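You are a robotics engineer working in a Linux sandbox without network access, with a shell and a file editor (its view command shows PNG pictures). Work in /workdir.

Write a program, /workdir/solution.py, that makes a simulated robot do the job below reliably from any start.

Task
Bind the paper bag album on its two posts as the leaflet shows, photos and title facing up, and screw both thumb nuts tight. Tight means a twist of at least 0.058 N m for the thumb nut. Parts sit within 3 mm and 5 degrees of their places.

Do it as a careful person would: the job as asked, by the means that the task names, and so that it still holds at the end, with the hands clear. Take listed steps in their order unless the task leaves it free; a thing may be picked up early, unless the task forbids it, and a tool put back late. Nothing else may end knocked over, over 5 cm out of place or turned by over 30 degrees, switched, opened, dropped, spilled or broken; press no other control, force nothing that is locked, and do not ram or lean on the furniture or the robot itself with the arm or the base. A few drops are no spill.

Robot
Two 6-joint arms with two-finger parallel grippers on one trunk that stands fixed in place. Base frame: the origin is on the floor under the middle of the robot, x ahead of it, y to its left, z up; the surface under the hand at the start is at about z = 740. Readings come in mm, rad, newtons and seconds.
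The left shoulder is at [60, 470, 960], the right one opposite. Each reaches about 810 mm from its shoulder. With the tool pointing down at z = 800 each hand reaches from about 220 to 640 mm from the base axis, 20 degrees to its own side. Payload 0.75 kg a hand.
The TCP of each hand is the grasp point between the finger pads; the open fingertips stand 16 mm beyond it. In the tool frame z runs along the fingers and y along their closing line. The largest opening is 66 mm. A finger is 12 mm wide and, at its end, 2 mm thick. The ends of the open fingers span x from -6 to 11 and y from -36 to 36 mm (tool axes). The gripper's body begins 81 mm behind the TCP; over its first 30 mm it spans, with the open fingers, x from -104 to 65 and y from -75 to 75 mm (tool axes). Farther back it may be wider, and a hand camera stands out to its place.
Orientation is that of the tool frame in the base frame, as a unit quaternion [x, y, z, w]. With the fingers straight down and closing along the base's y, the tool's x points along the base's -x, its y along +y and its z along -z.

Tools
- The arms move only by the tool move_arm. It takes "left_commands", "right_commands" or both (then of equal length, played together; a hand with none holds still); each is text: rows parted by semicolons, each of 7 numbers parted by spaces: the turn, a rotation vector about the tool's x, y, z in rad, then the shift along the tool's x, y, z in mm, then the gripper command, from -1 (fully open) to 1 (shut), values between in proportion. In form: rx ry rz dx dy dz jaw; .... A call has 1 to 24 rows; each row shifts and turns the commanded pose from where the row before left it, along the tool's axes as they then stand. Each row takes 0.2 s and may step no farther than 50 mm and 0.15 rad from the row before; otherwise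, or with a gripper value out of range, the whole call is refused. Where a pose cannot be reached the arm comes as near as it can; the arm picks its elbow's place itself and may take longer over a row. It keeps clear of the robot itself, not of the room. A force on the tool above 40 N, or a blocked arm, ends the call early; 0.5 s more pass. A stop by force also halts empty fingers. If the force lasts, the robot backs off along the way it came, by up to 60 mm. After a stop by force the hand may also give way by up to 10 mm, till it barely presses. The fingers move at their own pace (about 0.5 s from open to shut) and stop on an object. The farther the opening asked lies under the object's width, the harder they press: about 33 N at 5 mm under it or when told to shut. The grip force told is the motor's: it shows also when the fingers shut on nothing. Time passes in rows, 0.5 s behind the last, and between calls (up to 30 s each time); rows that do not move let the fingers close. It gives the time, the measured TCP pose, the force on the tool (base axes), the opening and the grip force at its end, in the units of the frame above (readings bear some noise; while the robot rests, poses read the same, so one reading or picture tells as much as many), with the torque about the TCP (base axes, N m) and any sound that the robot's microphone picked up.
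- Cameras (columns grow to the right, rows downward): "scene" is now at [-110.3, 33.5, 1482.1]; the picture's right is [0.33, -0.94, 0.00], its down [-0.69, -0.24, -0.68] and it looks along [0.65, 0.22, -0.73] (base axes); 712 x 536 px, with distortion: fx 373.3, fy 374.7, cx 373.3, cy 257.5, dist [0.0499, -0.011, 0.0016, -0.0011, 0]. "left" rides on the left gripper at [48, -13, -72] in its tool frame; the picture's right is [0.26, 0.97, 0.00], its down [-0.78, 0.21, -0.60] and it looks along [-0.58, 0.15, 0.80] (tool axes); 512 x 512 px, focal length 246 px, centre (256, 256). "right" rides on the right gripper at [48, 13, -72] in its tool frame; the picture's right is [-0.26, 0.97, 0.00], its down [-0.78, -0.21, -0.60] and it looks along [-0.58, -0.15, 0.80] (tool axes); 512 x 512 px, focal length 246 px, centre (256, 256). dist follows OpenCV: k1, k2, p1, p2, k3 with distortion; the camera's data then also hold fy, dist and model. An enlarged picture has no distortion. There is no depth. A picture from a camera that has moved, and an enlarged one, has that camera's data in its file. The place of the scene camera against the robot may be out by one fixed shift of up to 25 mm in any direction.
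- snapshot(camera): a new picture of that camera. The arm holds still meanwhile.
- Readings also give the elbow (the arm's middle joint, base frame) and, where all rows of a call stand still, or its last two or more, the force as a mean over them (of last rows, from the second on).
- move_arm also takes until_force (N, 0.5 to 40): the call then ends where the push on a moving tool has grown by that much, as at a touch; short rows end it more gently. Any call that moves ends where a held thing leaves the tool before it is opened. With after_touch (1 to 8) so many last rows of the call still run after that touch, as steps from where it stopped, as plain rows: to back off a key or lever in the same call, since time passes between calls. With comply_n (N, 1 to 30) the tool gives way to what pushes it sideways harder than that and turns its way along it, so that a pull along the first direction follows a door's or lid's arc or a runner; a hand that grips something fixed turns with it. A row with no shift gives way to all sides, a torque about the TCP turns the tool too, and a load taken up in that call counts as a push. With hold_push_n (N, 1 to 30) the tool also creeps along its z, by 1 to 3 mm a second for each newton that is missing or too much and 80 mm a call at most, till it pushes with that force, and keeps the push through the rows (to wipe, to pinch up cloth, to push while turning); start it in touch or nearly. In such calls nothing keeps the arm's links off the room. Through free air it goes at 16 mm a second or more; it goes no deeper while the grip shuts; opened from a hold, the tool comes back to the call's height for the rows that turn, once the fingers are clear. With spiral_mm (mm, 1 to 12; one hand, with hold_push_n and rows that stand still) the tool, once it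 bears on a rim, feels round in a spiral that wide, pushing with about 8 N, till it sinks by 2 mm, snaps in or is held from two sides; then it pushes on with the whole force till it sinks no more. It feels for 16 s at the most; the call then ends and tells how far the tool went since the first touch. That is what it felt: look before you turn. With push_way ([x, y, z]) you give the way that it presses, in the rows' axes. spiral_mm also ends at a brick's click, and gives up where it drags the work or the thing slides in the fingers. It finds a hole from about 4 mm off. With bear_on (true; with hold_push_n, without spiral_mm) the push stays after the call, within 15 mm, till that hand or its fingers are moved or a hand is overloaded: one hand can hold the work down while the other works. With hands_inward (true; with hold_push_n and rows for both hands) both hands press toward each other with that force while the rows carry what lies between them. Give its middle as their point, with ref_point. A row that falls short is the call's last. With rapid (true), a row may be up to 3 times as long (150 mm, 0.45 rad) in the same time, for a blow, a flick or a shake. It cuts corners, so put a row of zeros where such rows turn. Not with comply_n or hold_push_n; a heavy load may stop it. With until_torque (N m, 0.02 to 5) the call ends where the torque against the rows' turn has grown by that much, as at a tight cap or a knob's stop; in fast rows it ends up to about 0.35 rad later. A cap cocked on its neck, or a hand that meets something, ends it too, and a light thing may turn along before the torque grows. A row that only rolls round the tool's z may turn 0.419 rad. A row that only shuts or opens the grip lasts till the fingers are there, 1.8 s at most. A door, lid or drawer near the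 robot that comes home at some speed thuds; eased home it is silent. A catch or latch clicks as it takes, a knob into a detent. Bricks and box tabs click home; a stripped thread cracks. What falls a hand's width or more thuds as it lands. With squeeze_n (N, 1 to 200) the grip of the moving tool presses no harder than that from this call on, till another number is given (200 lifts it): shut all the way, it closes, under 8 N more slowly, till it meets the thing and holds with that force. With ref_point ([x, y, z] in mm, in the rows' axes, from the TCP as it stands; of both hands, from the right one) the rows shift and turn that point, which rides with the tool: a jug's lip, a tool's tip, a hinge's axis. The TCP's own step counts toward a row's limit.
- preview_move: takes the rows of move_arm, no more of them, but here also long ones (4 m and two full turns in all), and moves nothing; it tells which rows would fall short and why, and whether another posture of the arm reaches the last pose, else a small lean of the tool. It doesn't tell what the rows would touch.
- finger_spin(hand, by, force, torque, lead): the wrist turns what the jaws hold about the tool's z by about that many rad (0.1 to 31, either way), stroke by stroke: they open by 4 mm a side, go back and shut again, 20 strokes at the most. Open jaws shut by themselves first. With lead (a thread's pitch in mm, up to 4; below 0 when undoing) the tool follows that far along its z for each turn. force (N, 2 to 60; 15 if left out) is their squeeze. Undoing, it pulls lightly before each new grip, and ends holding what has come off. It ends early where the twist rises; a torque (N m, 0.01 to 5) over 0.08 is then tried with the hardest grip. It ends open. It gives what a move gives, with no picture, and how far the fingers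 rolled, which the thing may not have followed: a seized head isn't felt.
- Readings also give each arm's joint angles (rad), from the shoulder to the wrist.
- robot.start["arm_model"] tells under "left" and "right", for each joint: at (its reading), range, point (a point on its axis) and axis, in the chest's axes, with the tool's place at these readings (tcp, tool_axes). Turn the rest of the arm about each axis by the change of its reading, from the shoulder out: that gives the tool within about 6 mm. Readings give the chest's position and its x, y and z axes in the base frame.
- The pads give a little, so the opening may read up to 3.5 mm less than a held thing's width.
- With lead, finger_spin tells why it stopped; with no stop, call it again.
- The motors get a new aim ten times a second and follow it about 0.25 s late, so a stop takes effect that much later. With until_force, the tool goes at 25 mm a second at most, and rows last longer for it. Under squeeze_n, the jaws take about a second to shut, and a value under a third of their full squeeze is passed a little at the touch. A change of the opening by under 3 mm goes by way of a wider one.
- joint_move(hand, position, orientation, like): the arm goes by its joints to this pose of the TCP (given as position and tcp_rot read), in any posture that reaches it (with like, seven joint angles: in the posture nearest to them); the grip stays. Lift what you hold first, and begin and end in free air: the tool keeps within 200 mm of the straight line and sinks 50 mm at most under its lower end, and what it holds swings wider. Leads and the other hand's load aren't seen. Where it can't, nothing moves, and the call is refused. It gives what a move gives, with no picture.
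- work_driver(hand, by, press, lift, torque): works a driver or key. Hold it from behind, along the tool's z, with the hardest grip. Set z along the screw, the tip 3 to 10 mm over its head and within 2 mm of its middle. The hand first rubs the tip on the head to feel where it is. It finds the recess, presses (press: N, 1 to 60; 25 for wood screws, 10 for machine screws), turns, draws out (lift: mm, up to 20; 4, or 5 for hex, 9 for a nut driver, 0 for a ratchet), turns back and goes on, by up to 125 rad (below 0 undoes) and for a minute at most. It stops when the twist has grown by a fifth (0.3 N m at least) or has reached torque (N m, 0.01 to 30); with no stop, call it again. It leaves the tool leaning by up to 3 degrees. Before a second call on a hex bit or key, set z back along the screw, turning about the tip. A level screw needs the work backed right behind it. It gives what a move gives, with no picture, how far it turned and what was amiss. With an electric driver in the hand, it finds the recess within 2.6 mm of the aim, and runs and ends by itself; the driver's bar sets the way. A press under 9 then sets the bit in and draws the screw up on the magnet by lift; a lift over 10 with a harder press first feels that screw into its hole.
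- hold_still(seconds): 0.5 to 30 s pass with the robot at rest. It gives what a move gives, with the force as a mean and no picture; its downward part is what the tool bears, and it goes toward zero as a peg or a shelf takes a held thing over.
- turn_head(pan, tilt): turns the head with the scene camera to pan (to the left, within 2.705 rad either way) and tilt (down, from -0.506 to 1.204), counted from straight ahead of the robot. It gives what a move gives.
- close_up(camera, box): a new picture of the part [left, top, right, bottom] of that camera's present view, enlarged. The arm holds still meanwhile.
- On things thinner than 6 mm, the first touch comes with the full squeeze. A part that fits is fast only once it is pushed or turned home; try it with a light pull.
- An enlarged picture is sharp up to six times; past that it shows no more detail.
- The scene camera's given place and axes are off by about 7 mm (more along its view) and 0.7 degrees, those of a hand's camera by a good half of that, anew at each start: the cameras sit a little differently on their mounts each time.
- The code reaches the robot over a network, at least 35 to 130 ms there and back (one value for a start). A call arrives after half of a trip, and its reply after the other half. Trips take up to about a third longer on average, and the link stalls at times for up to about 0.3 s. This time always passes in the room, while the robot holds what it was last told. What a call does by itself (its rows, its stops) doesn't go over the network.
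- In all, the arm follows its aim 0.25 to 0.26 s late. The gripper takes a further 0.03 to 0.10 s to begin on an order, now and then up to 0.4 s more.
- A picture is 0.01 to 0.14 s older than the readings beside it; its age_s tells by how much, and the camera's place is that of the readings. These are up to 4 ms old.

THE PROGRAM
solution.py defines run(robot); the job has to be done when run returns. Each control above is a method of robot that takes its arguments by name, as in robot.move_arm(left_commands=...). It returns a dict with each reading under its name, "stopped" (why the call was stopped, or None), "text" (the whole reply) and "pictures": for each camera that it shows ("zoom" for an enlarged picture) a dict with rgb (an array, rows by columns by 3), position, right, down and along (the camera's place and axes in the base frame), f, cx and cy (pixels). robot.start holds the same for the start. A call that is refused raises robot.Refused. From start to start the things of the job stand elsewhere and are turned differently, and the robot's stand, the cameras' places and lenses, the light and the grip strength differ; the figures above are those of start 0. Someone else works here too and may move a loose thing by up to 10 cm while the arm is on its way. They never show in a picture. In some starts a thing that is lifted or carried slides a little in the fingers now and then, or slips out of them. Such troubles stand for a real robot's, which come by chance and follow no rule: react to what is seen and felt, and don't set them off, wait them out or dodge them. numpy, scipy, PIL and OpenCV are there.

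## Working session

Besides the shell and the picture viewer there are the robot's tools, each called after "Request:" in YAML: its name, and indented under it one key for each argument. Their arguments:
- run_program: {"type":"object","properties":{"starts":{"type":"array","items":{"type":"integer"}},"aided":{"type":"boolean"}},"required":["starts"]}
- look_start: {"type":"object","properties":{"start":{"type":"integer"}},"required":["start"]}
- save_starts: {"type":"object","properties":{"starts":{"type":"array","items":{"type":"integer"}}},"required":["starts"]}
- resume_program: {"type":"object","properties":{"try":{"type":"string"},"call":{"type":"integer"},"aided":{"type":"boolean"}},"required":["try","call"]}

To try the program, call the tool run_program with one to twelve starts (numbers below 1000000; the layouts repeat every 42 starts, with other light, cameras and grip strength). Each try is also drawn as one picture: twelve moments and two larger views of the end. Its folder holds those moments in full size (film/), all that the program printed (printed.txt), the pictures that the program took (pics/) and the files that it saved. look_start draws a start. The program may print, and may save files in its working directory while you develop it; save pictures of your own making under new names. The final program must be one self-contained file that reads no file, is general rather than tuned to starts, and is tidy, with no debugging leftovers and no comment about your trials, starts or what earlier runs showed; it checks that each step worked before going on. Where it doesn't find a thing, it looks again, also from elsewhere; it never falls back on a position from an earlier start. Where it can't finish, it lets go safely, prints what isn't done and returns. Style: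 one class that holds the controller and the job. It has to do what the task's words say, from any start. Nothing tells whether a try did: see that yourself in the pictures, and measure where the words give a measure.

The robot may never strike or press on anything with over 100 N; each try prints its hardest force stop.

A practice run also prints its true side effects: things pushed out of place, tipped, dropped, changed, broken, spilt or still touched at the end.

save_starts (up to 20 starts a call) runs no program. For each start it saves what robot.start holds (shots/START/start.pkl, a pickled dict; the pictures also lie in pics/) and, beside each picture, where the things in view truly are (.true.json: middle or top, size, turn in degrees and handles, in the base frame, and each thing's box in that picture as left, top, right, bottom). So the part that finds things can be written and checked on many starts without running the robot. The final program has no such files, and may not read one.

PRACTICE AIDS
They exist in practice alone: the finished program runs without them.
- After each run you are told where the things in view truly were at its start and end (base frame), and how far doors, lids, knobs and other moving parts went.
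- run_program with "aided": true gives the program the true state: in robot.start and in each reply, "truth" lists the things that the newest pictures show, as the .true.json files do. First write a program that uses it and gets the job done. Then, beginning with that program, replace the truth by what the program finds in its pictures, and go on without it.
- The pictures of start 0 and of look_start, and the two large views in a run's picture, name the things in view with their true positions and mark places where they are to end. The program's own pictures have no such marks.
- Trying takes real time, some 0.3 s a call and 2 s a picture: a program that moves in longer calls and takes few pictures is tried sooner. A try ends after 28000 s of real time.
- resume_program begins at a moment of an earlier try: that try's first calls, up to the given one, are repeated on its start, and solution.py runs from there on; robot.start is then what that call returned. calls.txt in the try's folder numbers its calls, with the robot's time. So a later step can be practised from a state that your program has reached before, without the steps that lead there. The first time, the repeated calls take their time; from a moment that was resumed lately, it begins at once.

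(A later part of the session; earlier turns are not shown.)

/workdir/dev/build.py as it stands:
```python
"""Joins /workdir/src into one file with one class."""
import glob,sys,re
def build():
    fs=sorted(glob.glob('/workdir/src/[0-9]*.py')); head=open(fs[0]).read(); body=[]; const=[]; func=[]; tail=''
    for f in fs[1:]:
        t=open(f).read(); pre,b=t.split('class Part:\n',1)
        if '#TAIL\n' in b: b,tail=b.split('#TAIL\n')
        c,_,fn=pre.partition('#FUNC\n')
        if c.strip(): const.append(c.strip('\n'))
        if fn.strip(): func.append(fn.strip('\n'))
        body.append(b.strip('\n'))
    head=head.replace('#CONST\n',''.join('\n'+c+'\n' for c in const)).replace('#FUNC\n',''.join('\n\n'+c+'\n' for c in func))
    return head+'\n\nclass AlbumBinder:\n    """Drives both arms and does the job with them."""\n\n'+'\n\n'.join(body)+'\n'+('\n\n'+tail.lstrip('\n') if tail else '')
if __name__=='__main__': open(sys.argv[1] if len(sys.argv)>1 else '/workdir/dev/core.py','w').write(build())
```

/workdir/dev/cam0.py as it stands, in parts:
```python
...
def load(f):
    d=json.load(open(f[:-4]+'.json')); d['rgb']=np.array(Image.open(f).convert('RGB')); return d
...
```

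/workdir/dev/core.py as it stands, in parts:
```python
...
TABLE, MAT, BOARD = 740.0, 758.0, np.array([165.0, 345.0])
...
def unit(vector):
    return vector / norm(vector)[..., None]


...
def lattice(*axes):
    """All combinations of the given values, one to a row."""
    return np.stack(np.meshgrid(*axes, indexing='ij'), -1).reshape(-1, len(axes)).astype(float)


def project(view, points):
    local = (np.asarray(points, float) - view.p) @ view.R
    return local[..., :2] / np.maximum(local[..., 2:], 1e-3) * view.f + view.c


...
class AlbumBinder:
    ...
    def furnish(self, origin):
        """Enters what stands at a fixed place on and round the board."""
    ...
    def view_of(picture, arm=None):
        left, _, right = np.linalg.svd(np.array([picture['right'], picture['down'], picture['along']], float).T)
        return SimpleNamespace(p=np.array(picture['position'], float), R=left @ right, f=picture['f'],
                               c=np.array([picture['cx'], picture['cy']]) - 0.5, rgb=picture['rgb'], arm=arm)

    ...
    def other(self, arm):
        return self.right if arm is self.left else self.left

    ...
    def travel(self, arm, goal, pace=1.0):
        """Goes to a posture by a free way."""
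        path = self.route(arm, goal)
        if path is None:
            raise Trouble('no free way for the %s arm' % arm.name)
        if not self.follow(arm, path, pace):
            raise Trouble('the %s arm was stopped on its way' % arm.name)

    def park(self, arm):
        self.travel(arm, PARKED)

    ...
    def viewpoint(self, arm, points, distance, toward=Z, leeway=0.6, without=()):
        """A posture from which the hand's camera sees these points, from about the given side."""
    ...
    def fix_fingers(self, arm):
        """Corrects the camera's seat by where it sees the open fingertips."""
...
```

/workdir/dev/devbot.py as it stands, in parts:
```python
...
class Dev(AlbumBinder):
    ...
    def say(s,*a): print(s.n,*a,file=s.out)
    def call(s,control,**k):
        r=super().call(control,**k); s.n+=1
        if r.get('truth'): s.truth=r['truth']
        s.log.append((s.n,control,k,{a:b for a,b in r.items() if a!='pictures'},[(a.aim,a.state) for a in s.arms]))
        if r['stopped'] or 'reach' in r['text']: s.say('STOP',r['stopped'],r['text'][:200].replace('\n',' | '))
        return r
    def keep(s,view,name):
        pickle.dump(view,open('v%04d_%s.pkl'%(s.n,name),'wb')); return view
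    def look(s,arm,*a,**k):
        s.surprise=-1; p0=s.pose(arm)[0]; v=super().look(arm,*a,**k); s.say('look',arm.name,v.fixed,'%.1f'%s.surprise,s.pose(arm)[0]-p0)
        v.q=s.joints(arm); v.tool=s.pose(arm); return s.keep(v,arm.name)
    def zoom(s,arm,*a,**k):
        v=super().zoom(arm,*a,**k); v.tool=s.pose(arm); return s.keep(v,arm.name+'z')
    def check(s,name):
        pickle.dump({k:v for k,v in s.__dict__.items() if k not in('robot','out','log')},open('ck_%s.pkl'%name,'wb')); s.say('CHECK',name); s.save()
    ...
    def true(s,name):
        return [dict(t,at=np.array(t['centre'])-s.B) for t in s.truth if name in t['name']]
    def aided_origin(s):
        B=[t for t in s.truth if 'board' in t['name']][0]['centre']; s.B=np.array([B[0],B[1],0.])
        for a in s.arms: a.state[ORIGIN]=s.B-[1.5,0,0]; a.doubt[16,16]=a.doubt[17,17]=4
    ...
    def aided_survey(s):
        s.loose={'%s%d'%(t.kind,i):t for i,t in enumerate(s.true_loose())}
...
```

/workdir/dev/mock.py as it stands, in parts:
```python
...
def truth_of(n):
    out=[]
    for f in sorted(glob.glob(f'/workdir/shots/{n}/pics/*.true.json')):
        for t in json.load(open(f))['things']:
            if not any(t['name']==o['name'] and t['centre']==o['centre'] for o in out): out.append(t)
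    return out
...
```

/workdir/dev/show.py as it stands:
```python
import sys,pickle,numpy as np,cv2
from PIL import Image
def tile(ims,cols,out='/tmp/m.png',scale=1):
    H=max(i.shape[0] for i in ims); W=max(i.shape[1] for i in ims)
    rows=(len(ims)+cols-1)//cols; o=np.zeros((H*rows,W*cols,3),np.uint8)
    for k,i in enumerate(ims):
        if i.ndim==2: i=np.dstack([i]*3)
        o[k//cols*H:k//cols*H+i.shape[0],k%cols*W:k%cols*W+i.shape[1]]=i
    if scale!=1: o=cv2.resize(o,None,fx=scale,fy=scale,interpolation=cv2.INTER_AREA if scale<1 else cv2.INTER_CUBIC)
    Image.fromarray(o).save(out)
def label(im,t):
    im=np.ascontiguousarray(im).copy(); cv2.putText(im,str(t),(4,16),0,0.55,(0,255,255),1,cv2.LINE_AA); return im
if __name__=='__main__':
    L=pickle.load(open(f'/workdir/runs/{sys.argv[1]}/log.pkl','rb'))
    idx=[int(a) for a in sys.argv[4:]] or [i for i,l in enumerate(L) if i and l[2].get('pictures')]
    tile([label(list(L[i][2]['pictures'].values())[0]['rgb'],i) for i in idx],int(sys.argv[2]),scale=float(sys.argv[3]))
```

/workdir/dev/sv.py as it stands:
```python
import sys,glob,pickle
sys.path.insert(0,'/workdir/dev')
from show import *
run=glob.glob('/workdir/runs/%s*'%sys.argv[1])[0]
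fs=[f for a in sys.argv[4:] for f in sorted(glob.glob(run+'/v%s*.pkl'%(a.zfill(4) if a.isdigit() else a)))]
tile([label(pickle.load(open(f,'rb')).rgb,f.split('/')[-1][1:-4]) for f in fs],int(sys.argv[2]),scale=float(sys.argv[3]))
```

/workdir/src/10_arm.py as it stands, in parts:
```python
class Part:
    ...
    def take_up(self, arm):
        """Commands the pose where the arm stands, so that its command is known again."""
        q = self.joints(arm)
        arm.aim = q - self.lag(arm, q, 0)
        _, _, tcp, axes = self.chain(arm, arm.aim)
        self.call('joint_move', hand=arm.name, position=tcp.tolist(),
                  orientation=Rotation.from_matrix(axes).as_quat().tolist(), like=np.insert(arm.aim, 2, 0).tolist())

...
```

```bash
cd /workdir; python3 dev/sv.py 023_start0 3 0.9 247 262 263 265 266 && echo ok; cut -c1-150 runs/023_start8/out.txt | grep -v -e jaws -e TRUE | tail -95
```

```text
ok
43   holes fit 0.70 moved [-0.4   0.12  0.24 -0.4   0.    0.33] rel [ 0.17  0.02 -2.76  0.15 -0.15 -2.68]
47   posts fit 0.59 [ 4.93 51.35 74.91 51.41]
47 CHECK sheet3
47 STRIP
52 look left True 5.0 [ 0.28  0.34 -0.3 ]
53   loose fit 0.82 share 1.00 [-35.09 172.   760.  ] moved [-0.09  0.    0.  ] -0.2
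54   settle 0.28 in 0
55   settle 1.12 in 0
61 look left True 12.2 [0.81 0.73 0.09]
62   settle 0.46 in 1
63   holes fit 0.47 moved [ 0.15 -0.41  0.46  0.14  0.17 -0.39] rel [ 1.74 -1.34 12.03  1.75 -0.77 11.14]
63   settle 0.55 in 0
66   holes fit 0.59 moved [ 0.13 -0.16  0.9   0.12 -0.08 -0.51] rel [ 0.37 -0.13 -2.29  0.37 -0.2  -3.82]
70 CHECK strip3
70 SHEET 0
75 look right False -1.0 [ 0.  0. -0.]
76   settle 0.92 in 0
83 look left True 3.0 [-0.71 -1.22  0.46]
84   posts fit 0.52 [ 5.4  52.52 75.11 52.52]
85   holes fit 0.68 moved [ 1.2  -0.12 -2.38  1.2  -0.69 -2.87] rel [  1.23 -13.61  29.77   1.53 -14.24  29.7 ]
86   settle 1.72 in 1
87   holes fit 0.72 moved [ 0.11 -0.87 -0.61  0.11 -0.69 -0.81] rel [-1.2   0.46 10.55 -0.91  0.45  9.28]
88   settle 0.25 in 1
91   holes fit 0.63 moved [-0.53  0.05  0.71 -0.53  0.15  0.86] rel [ 0.39  0.24 -2.29  0.69 -0.03 -2.07]
95   posts fit 0.60 [ 4.62 52.28 74.46 52.23]
95 CHECK sheet0
95 STRIP
101 look left True 8.8 [ 0.67  1.49 -0.57]
102   loose fit 0.81 share 1.00 [-140.24  110.85  760.  ] moved [-0.24 -0.15  0.  ] -0.2
103   settle 0.38 in 0
105   settle 0.38 in 1
110 look left True 2.1 [ 0.16 -0.32  0.32]
111   settle 1.47 in 1
112   holes fit 0.51 moved [ 0.12 -0.24 -0.12  0.12  0.07  0.04] rel [-0.08 -2.09 10.97  0.07 -1.69 10.98]
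113   settle 0.38 in 1
116   holes fit 0.63 moved [ 0.08  0.03  1.08  0.07 -0.07 -0.63] rel [ 1.44  0.2  -1.38  1.58 -0.19 -2.88]
120 CHECK strip0
120 SHEET 2
125 look right False -1.0 [ 0.  0. -0.]
126   settle 0.22 in 0
133 look left True 3.5 [-0.28 -0.95  0.69]
134   posts fit 0.55 [ 5.2  52.64 75.12 52.49]
135   holes fit 0.69 moved [ 0.82 -0.18 -2.62  0.81 -0.67 -3.16] rel [  0.12 -14.79  32.94   0.2  -15.31  32.57]
137   settle 1.66 in 2
138   holes fit 0.67 moved [-0.05 -0.16  0.17 -0.05  0.04  0.16] rel [-1.05 -0.25  9.14 -0.97  0.13  8.87]
139   settle 0.38 in 1
142   holes fit 0.58 moved [ 0.18 -0.05  0.01  0.18  0.11 -0.02] rel [ 1.23  0.28 -3.39  1.31  0.35 -3.58]
146   posts fit 0.58 [ 5.27 51.92 75.21 51.91]
146 CHECK sheet2
146 STRIP
151 look left True 6.1 [-0.16  1.16 -1.19]
152   loose fit 0.80 share 1.00 [-92.09 -43.   760.  ] moved [-0.09  0.    0.  ] 0.2
153   settle 0.51 in 0
154   settle 0.72 in 0
160 look left True 1.9 [ 0.46 -0.12  0.64]
161   settle 1.73 in 1
162   holes fit 0.51 moved [-0.22 -0.49  0.94 -0.24  0.07 -0.4 ] rel [-0.13  0.1  11.68 -0.09  0.54 10.1 ]
163   settle 0.67 in 1
166   holes fit 0.59 moved [-0.35  0.09 -0.11 -0.35 -0.03  0.05] rel [-0.1  -0.57 -3.52 -0.04 -0.29 -3.57]
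170 CHECK strip2
170 SHEET 1
175 look right False -1.0 [ 0.  0. -0.]
176   settle 0.39 in 0
183 look left True 3.2 [-0.29 -0.92  0.66]
184   posts fit 0.55 [ 4.73 52.32 74.55 52.48]
185   holes fit 0.70 moved [ 0.71 -0.45 -1.89  0.71 -0.72 -2.28] rel [  0.31 -14.17  29.07   0.49 -14.38  28.64]
188   settle 0.76 in 3
189   holes fit 0.74 moved [ 0.17 -0.5   1.52  0.17 -0.35  1.75] rel [ 1.6   1.27 16.55  1.78  1.42 16.94]
192   settle 0.33 in 3
195   holes fit 0.50 moved [-0.28  0.4  -1.11 -0.28  0.62 -1.33] rel [-0.86  0.2  -7.43 -0.69  0.41 -7.76]
199   posts fit 0.56 [ 4.59 51.65 74.73 52.07]
199 CHECK sheet1
199 STRIP
204 look left True 2.3 [ 0.11  0.61 -0.13]
205   loose fit 0.81 share 1.00 [114.74 145.   760.  ] moved [-0.26  0.    0.  ] -0.1
206   settle 0.82 in 0
207   settle 1.17 in 0
213 look left True 1.6 [ 0.02  0.32 -0.72]
214   settle 1.28 in 1
215   holes fit 0.57 moved [ 0.07 -0.26 -0.1   0.06  0.05  0.03] rel [ 2.68 -0.97 12.92  2.53 -0.58 13.32]
216   settle 0.19 in 1
219   holes fit 0.56 moved [-0.11  0.19 -0.33 -0.11 -0.14  0.16] rel [ 0.63  0.85 -4.11  0.49  0.64 -3.65]
223 CHECK strip1
223 SHEET 4
228 look right False -1.0 [ 0.  0. -0.]
229   settle 0.92 in 0
237 look left True 5.0 [ 0.15 -0.65  0.69]
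238   posts fit 0.61 [ 4.54 52.61 74.48 52.66]
239   holes fit 0.78 moved [ 0.44  0.48 -0.55  0.44  0.09 -0.56] rel [ -0.31 -15.16  25.36  -0.25 -15.06  25.19]
240   settle 0.92 in 1
241   holes fit 0.63 moved [ 1.25 -0.3  -0.3   1.24 -0.14 -0.42] rel [ 1.52 -0.54  8.24  1.58  0.28  8.01]
243   settle 0.66 in 2
246   holes fit 0.55 moved [-0.47 -0.3   0.59 -0.47 -0.42  0.74] rel [ 0.69 -0.46 -4.74  0.76 -0.81 -4.86]
250   posts fit 0.58 [ 5.52 51.53 75.53 51.8 ]
250 CHECK sheet4
```

View /tmp/m.png

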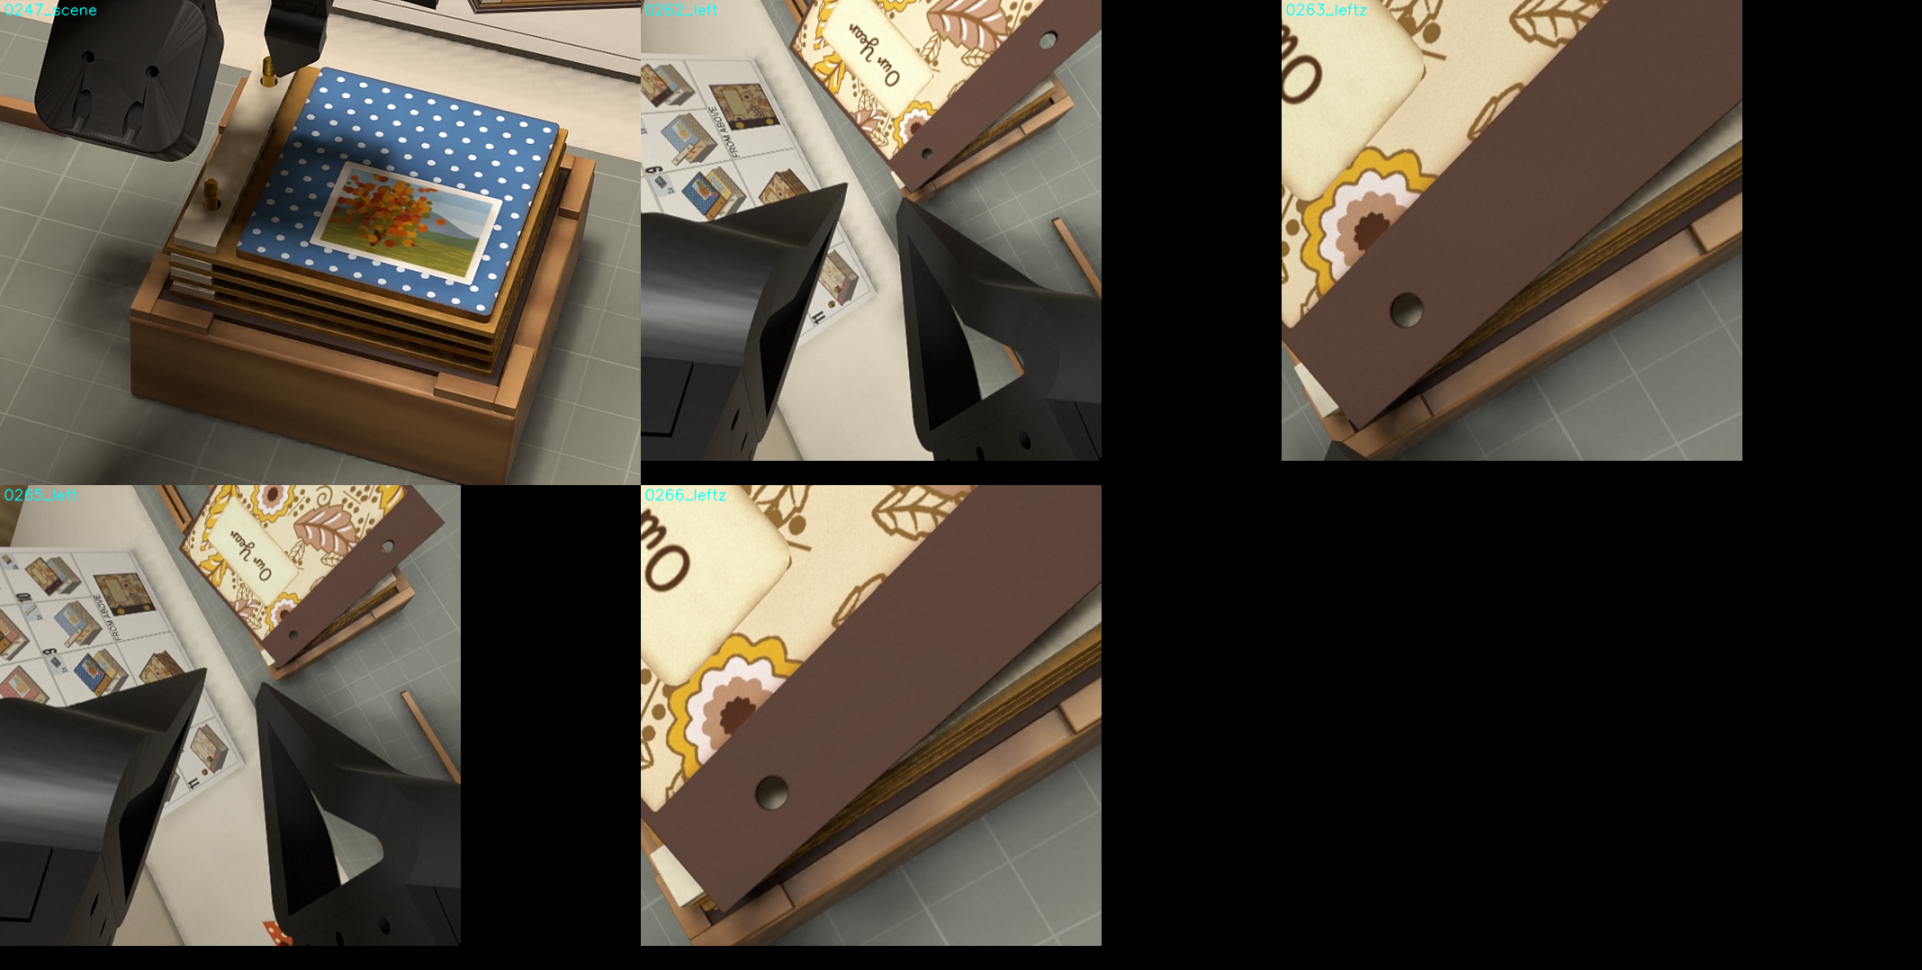

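```bash
cd /workdir
cat > /tmp/t2.py <<'E'
import sys; sys.path.insert(0,'/workdir/dev')
from mock import *
for n in range(46):
    T=truth_of(n); B=np.array([t for t in T if 'board' in t['name']][0]['centre'])*[1,1,0]
    o=[]
    for t in T:
        c=np.array(t['centre'])-B
        if 'strip' in t['name'] and (abs(c[2]-760)>0.6 or t['tilt']>0): o.append('S%s y%d t%d %s'%(c.astype(int).tolist(),t['yaw'],t['tilt'],t['foot_top_z']))
        if 'nut' in t['name'] and (abs(c[2]-765)>0.6 or t['tilt']>0): o.append('N%s y%d t%d'%(c.astype(int).tolist(),t['yaw'],t['tilt']))
    print(n,B[:2].astype(int),sum('strip' in t['name'] for t in T),sum('nut' in t['name'] for t in T),*o)
E
python3 /tmp/t2.py; python3 - <<'E'
import json,glob
t=json.load(open(glob.glob('/workdir/shots/0/pics/*scene.true.json')[0]))
for x in t['things'][:3]+t['things'][-4:]: print(x)
E
```

```text
0 [465 180] 4 2 S[55, 306, 770] y-90 t0 [768.0, 772.0]
1 [465 180] 4 2
2 [415 130] 4 2 S[55, 212, 770] y-90 t0 [768.0, 772.0]
3 [465 180] 4 2 N[199, -42, 747] y20 t180
4 [465 -20] 4 2
5 [515 -20] 4 2 S[55, 306, 770] y-90 t0 [768.0, 772.0] N[121, 356, 750] y10 t38
6 [515  30] 4 2 S[55, 306, 770] y-90 t0 [768.0, 772.0]
7 [465 130] 4 2 S[55, 165, 770] y-90 t0 [768.0, 772.0] N[-181, -32, 747] y92 t0
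8 [465  80] 4 2
9 [515  30] 4 2
10 [415 130] 4 1
11 [465 180] 4 2
12 [465 180] 4 2 S[55, 259, 770] y-90 t0 [768.0, 772.0] N[176, 89, 747] y-55 t0
13 [465  30] 4 2
14 [465 -70] 4 2
15 [465  80] 4 2 S[55, 212, 770] y-90 t0 [768.0, 772.0]
16 [465  80] 4 1
17 [415 -70] 4 2 S[55, 165, 770] y-90 t0 [768.0, 772.0] S[55, 306, 770] y-90 t0 [768.0, 772.0]
18 [465 -20] 4 2
19 [465 -20] 4 2 S[55, 212, 770] y-90 t0 [768.0, 772.0]
20 [465 -20] 4 2
21 [515  80] 4 2
22 [515  30] 4 2 N[59, 394, 748] y-175 t90
23 [465  30] 4 2
24 [465  80] 4 1
25 [465  30] 4 2 S[55, 212, 770] y-90 t0 [768.0, 772.0] S[55, 259, 770] y-90 t0 [768.0, 772.0] N[36, 352, 748] y0 t90
26 [465  80] 4 2
27 [465  80] 4 2
28 [465  80] 4 2
29 [465  80] 4 2
30 [465 -20] 4 2 S[55, 306, 770] y-90 t0 [768.0, 772.0] N[47, 381, 747] y-74 t0
31 [465 130] 4 2 S[55, 212, 770] y-90 t0 [768.0, 772.0]
32 [515 -20] 4 2 N[40, 367, 747] y-74 t0
33 [515 -20] 4 2
34 [465 -20] 4 2 N[11, 354, 748] y172 t90
35 [465  30] 4 2
36 [465  80] 4 2 S[55, 259, 770] y-90 t0 [768.0, 772.0]
37 [415  80] 4 2 S[55, 306, 770] y-90 t0 [768.0, 772.0] N[181, 181, 747] y136 t0
38 [415  80] 4 2
39 [465  80] 4 2 S[55, 306, 770] y-90 t0 [768.0, 772.0]
40 [515 -70] 4 2 S[55, 259, 770] y-90 t0 [768.0, 772.0] N[-188, -93, 747] y-144 t180
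41 [465 -20] 4 2
42 [465 180] 4 2 S[55, 306, 770] y-90 t0 [768.0, 772.0]
43 [465 180] 4 2
44 [415 130] 4 2 S[55, 212, 770] y-90 t0 [768.0, 772.0]
45 [465 180] 4 2 N[199, -41, 747] y20 t180
{'name': 'paper bag page', 'centre': [521.0, -55.0, 819.0], 'size': [122.0, 110.0, 8.0], 'yaw': -180.0, 'tilt': 91, 'foot_top_z': [758.0, 880.0], 'box': [478, 244, 540, 275]}
{'name': 'spacer strip', 'centre': [541.0, 306.0, 760.0], 'size': [16.0, 110.0, 4.0], 'yaw': -132.0, 'tilt': 0, 'foot_top_z': [758.0, 762.0], 'box': [342, 235, 381, 253]}
{'name': 'paper bag page', 'centre': [347.0, -55.0, 819.0], 'size': [122.0, 110.0, 8.0], 'yaw': -180.0, 'tilt': 91, 'foot_top_z': [758.0, 880.0], 'box': [465, 303, 536, 349]}
{'name': 'thumb nut', 'centre': [527.0, 52.0, 765.0], 'size': [18.0, 18.0, 13.0], 'yaw': -136.0, 'tilt': 0, 'foot_top_z': [758.0, 771.0], 'box': [452, 266, 460, 275]}
{'name': 'thumb nut', 'centre': [388.0, 97.0, 765.0], 'size': [18.0, 18.0, 13.0], 'yaw': 17.0, 'tilt': 0, 'foot_top_z': [758.0, 771.0], 'box': [420, 305, 429, 314]}
{'name': 'post-bound back cover', 'centre': [505.0, 180.0, 826.0], 'size': [128.0, 116.0, 47.0], 'yaw': -90.0, 'tilt': 0, 'foot_top_z': [803.0, 850.0], 'box': [373, 229, 436, 275]}
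{'name': 'binding project board', 'centre': [465.0, 180.0, 774.0], 'size': [690.0, 330.0, 68.0], 'yaw': -90.0, 'tilt': 0, 'foot_top_z': [740.0, 808.0], 'box': [240, 207, 550, 387]}
```

View /workdir/runs/023_start8/film.png

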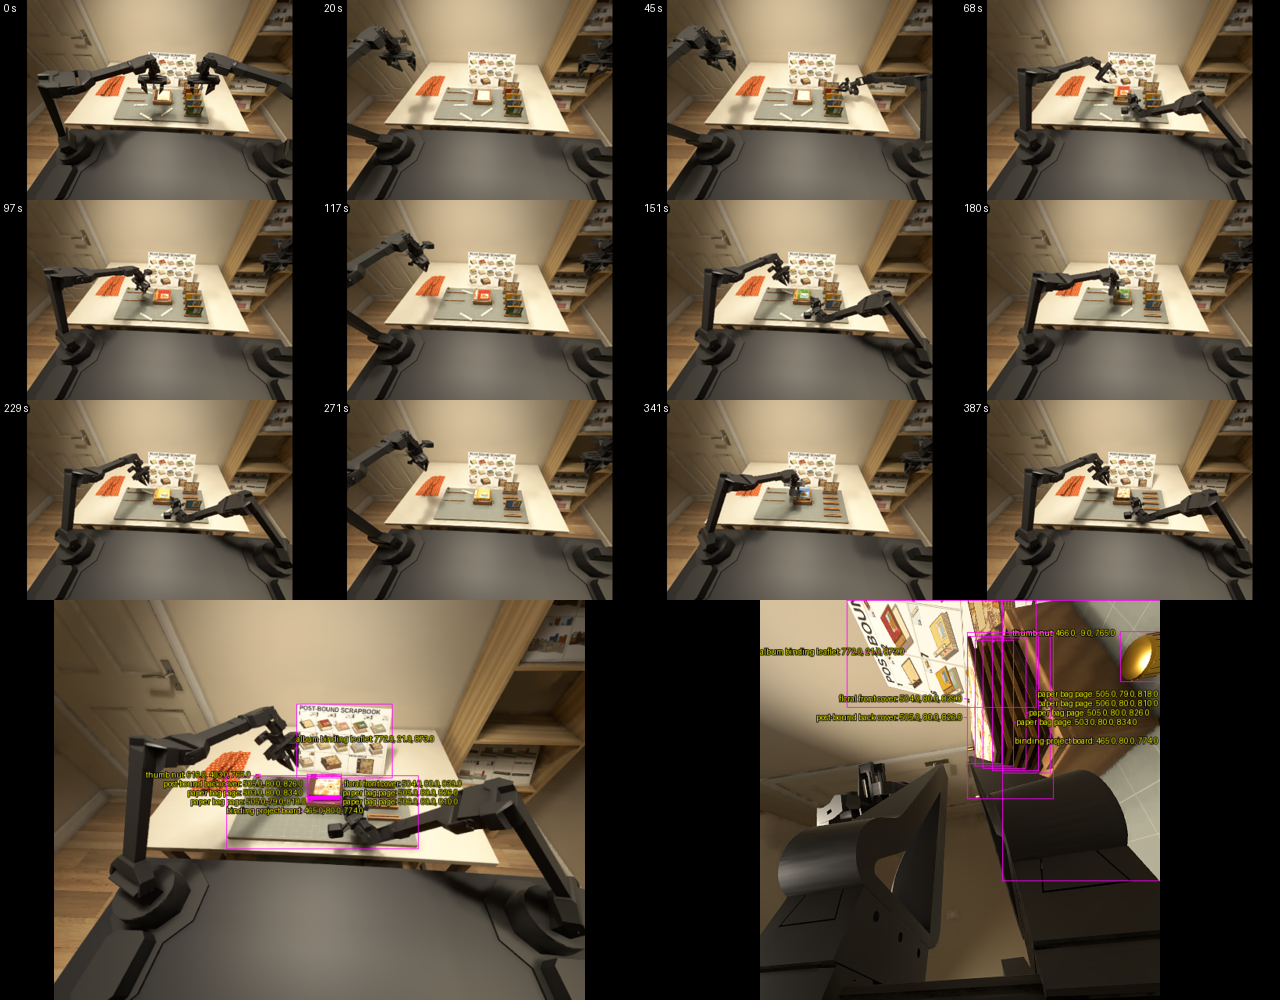

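```bash
cd /workdir; cp solution.py dev/exp_stack.py; cat > solution.py <<'E'
import sys; sys.path.insert(0,'/workdir/dev')
from devbot import *
def szoom(b,P,name):
    c=b.view_of(b.robot.start['pictures']['scene']); u=project(c,P); H,W=c.rgb.shape[:2]
    box=np.clip(np.r_[u.min(0)-4,u.max(0)+4],0,[W,H,W,H]).round().astype(int).tolist()
    pic=b.call('close_up',camera='scene',box=box)['pictures']['zoom']; v=b.view_of(pic); v.box=box; v.raw={k:x for k,x in pic.items() if k!='rgb'}; return b.keep(v,name)
def run(robot):
    b=Dev(robot); L,R=b.arms; b.aided_origin(); b.furnish(b.B)
    for a in b.arms: b.take_up(a)
    b.park(R); b.park(L)
    szoom(b,lattice([200,750],[-480,600],[758]),'wide')
    for y in (-250,20,290): szoom(b,b.B+lattice([-205,205],[y-135,y+135],[745]),'tile')
    b.aided_survey()
    try:
      for a,spot in ((R,[-40,-90,MAT]),(L,[-40,110,MAT])):
        for side,d in (([0,0,1],260),([-0.5,0,1],180)):
            q=b.viewpoint(a,[spot],d,unit(np.array(side,float)),0.7)
            if q is None: b.say('nopose'); continue
            b.travel(a,q); b.fix_fingers(a) if d>200 else 0; b.look(a)
        if a is R: b.park(a)
      q=b.viewpoint(L,[[140,-50,762],[140,50,762],[190,0,745]],230,unit(np.array([0,0.2,1.])),0.7)
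      if q is not None: b.travel(L,q); b.say('behind'); b.look(L)
      for k,t in b.loose.items():
        if t.kind!='nut': continue
        for a in ((L,R) if t.middle[1]>-60 else (R,L)):
            q=b.viewpoint(a,[t.middle+7*Z],130,Z,0.9,[k])
            if q is not None: break
        if q is None: b.say('nonut',t.middle); continue
        b.park(b.other(a)); b.travel(a,q); b.look(a); b.say('nut',t.middle); b.zoom(a,[t.middle],25)
    finally: b.check('end')
E
python3 dev/build.py
```

```text
(no output)
```

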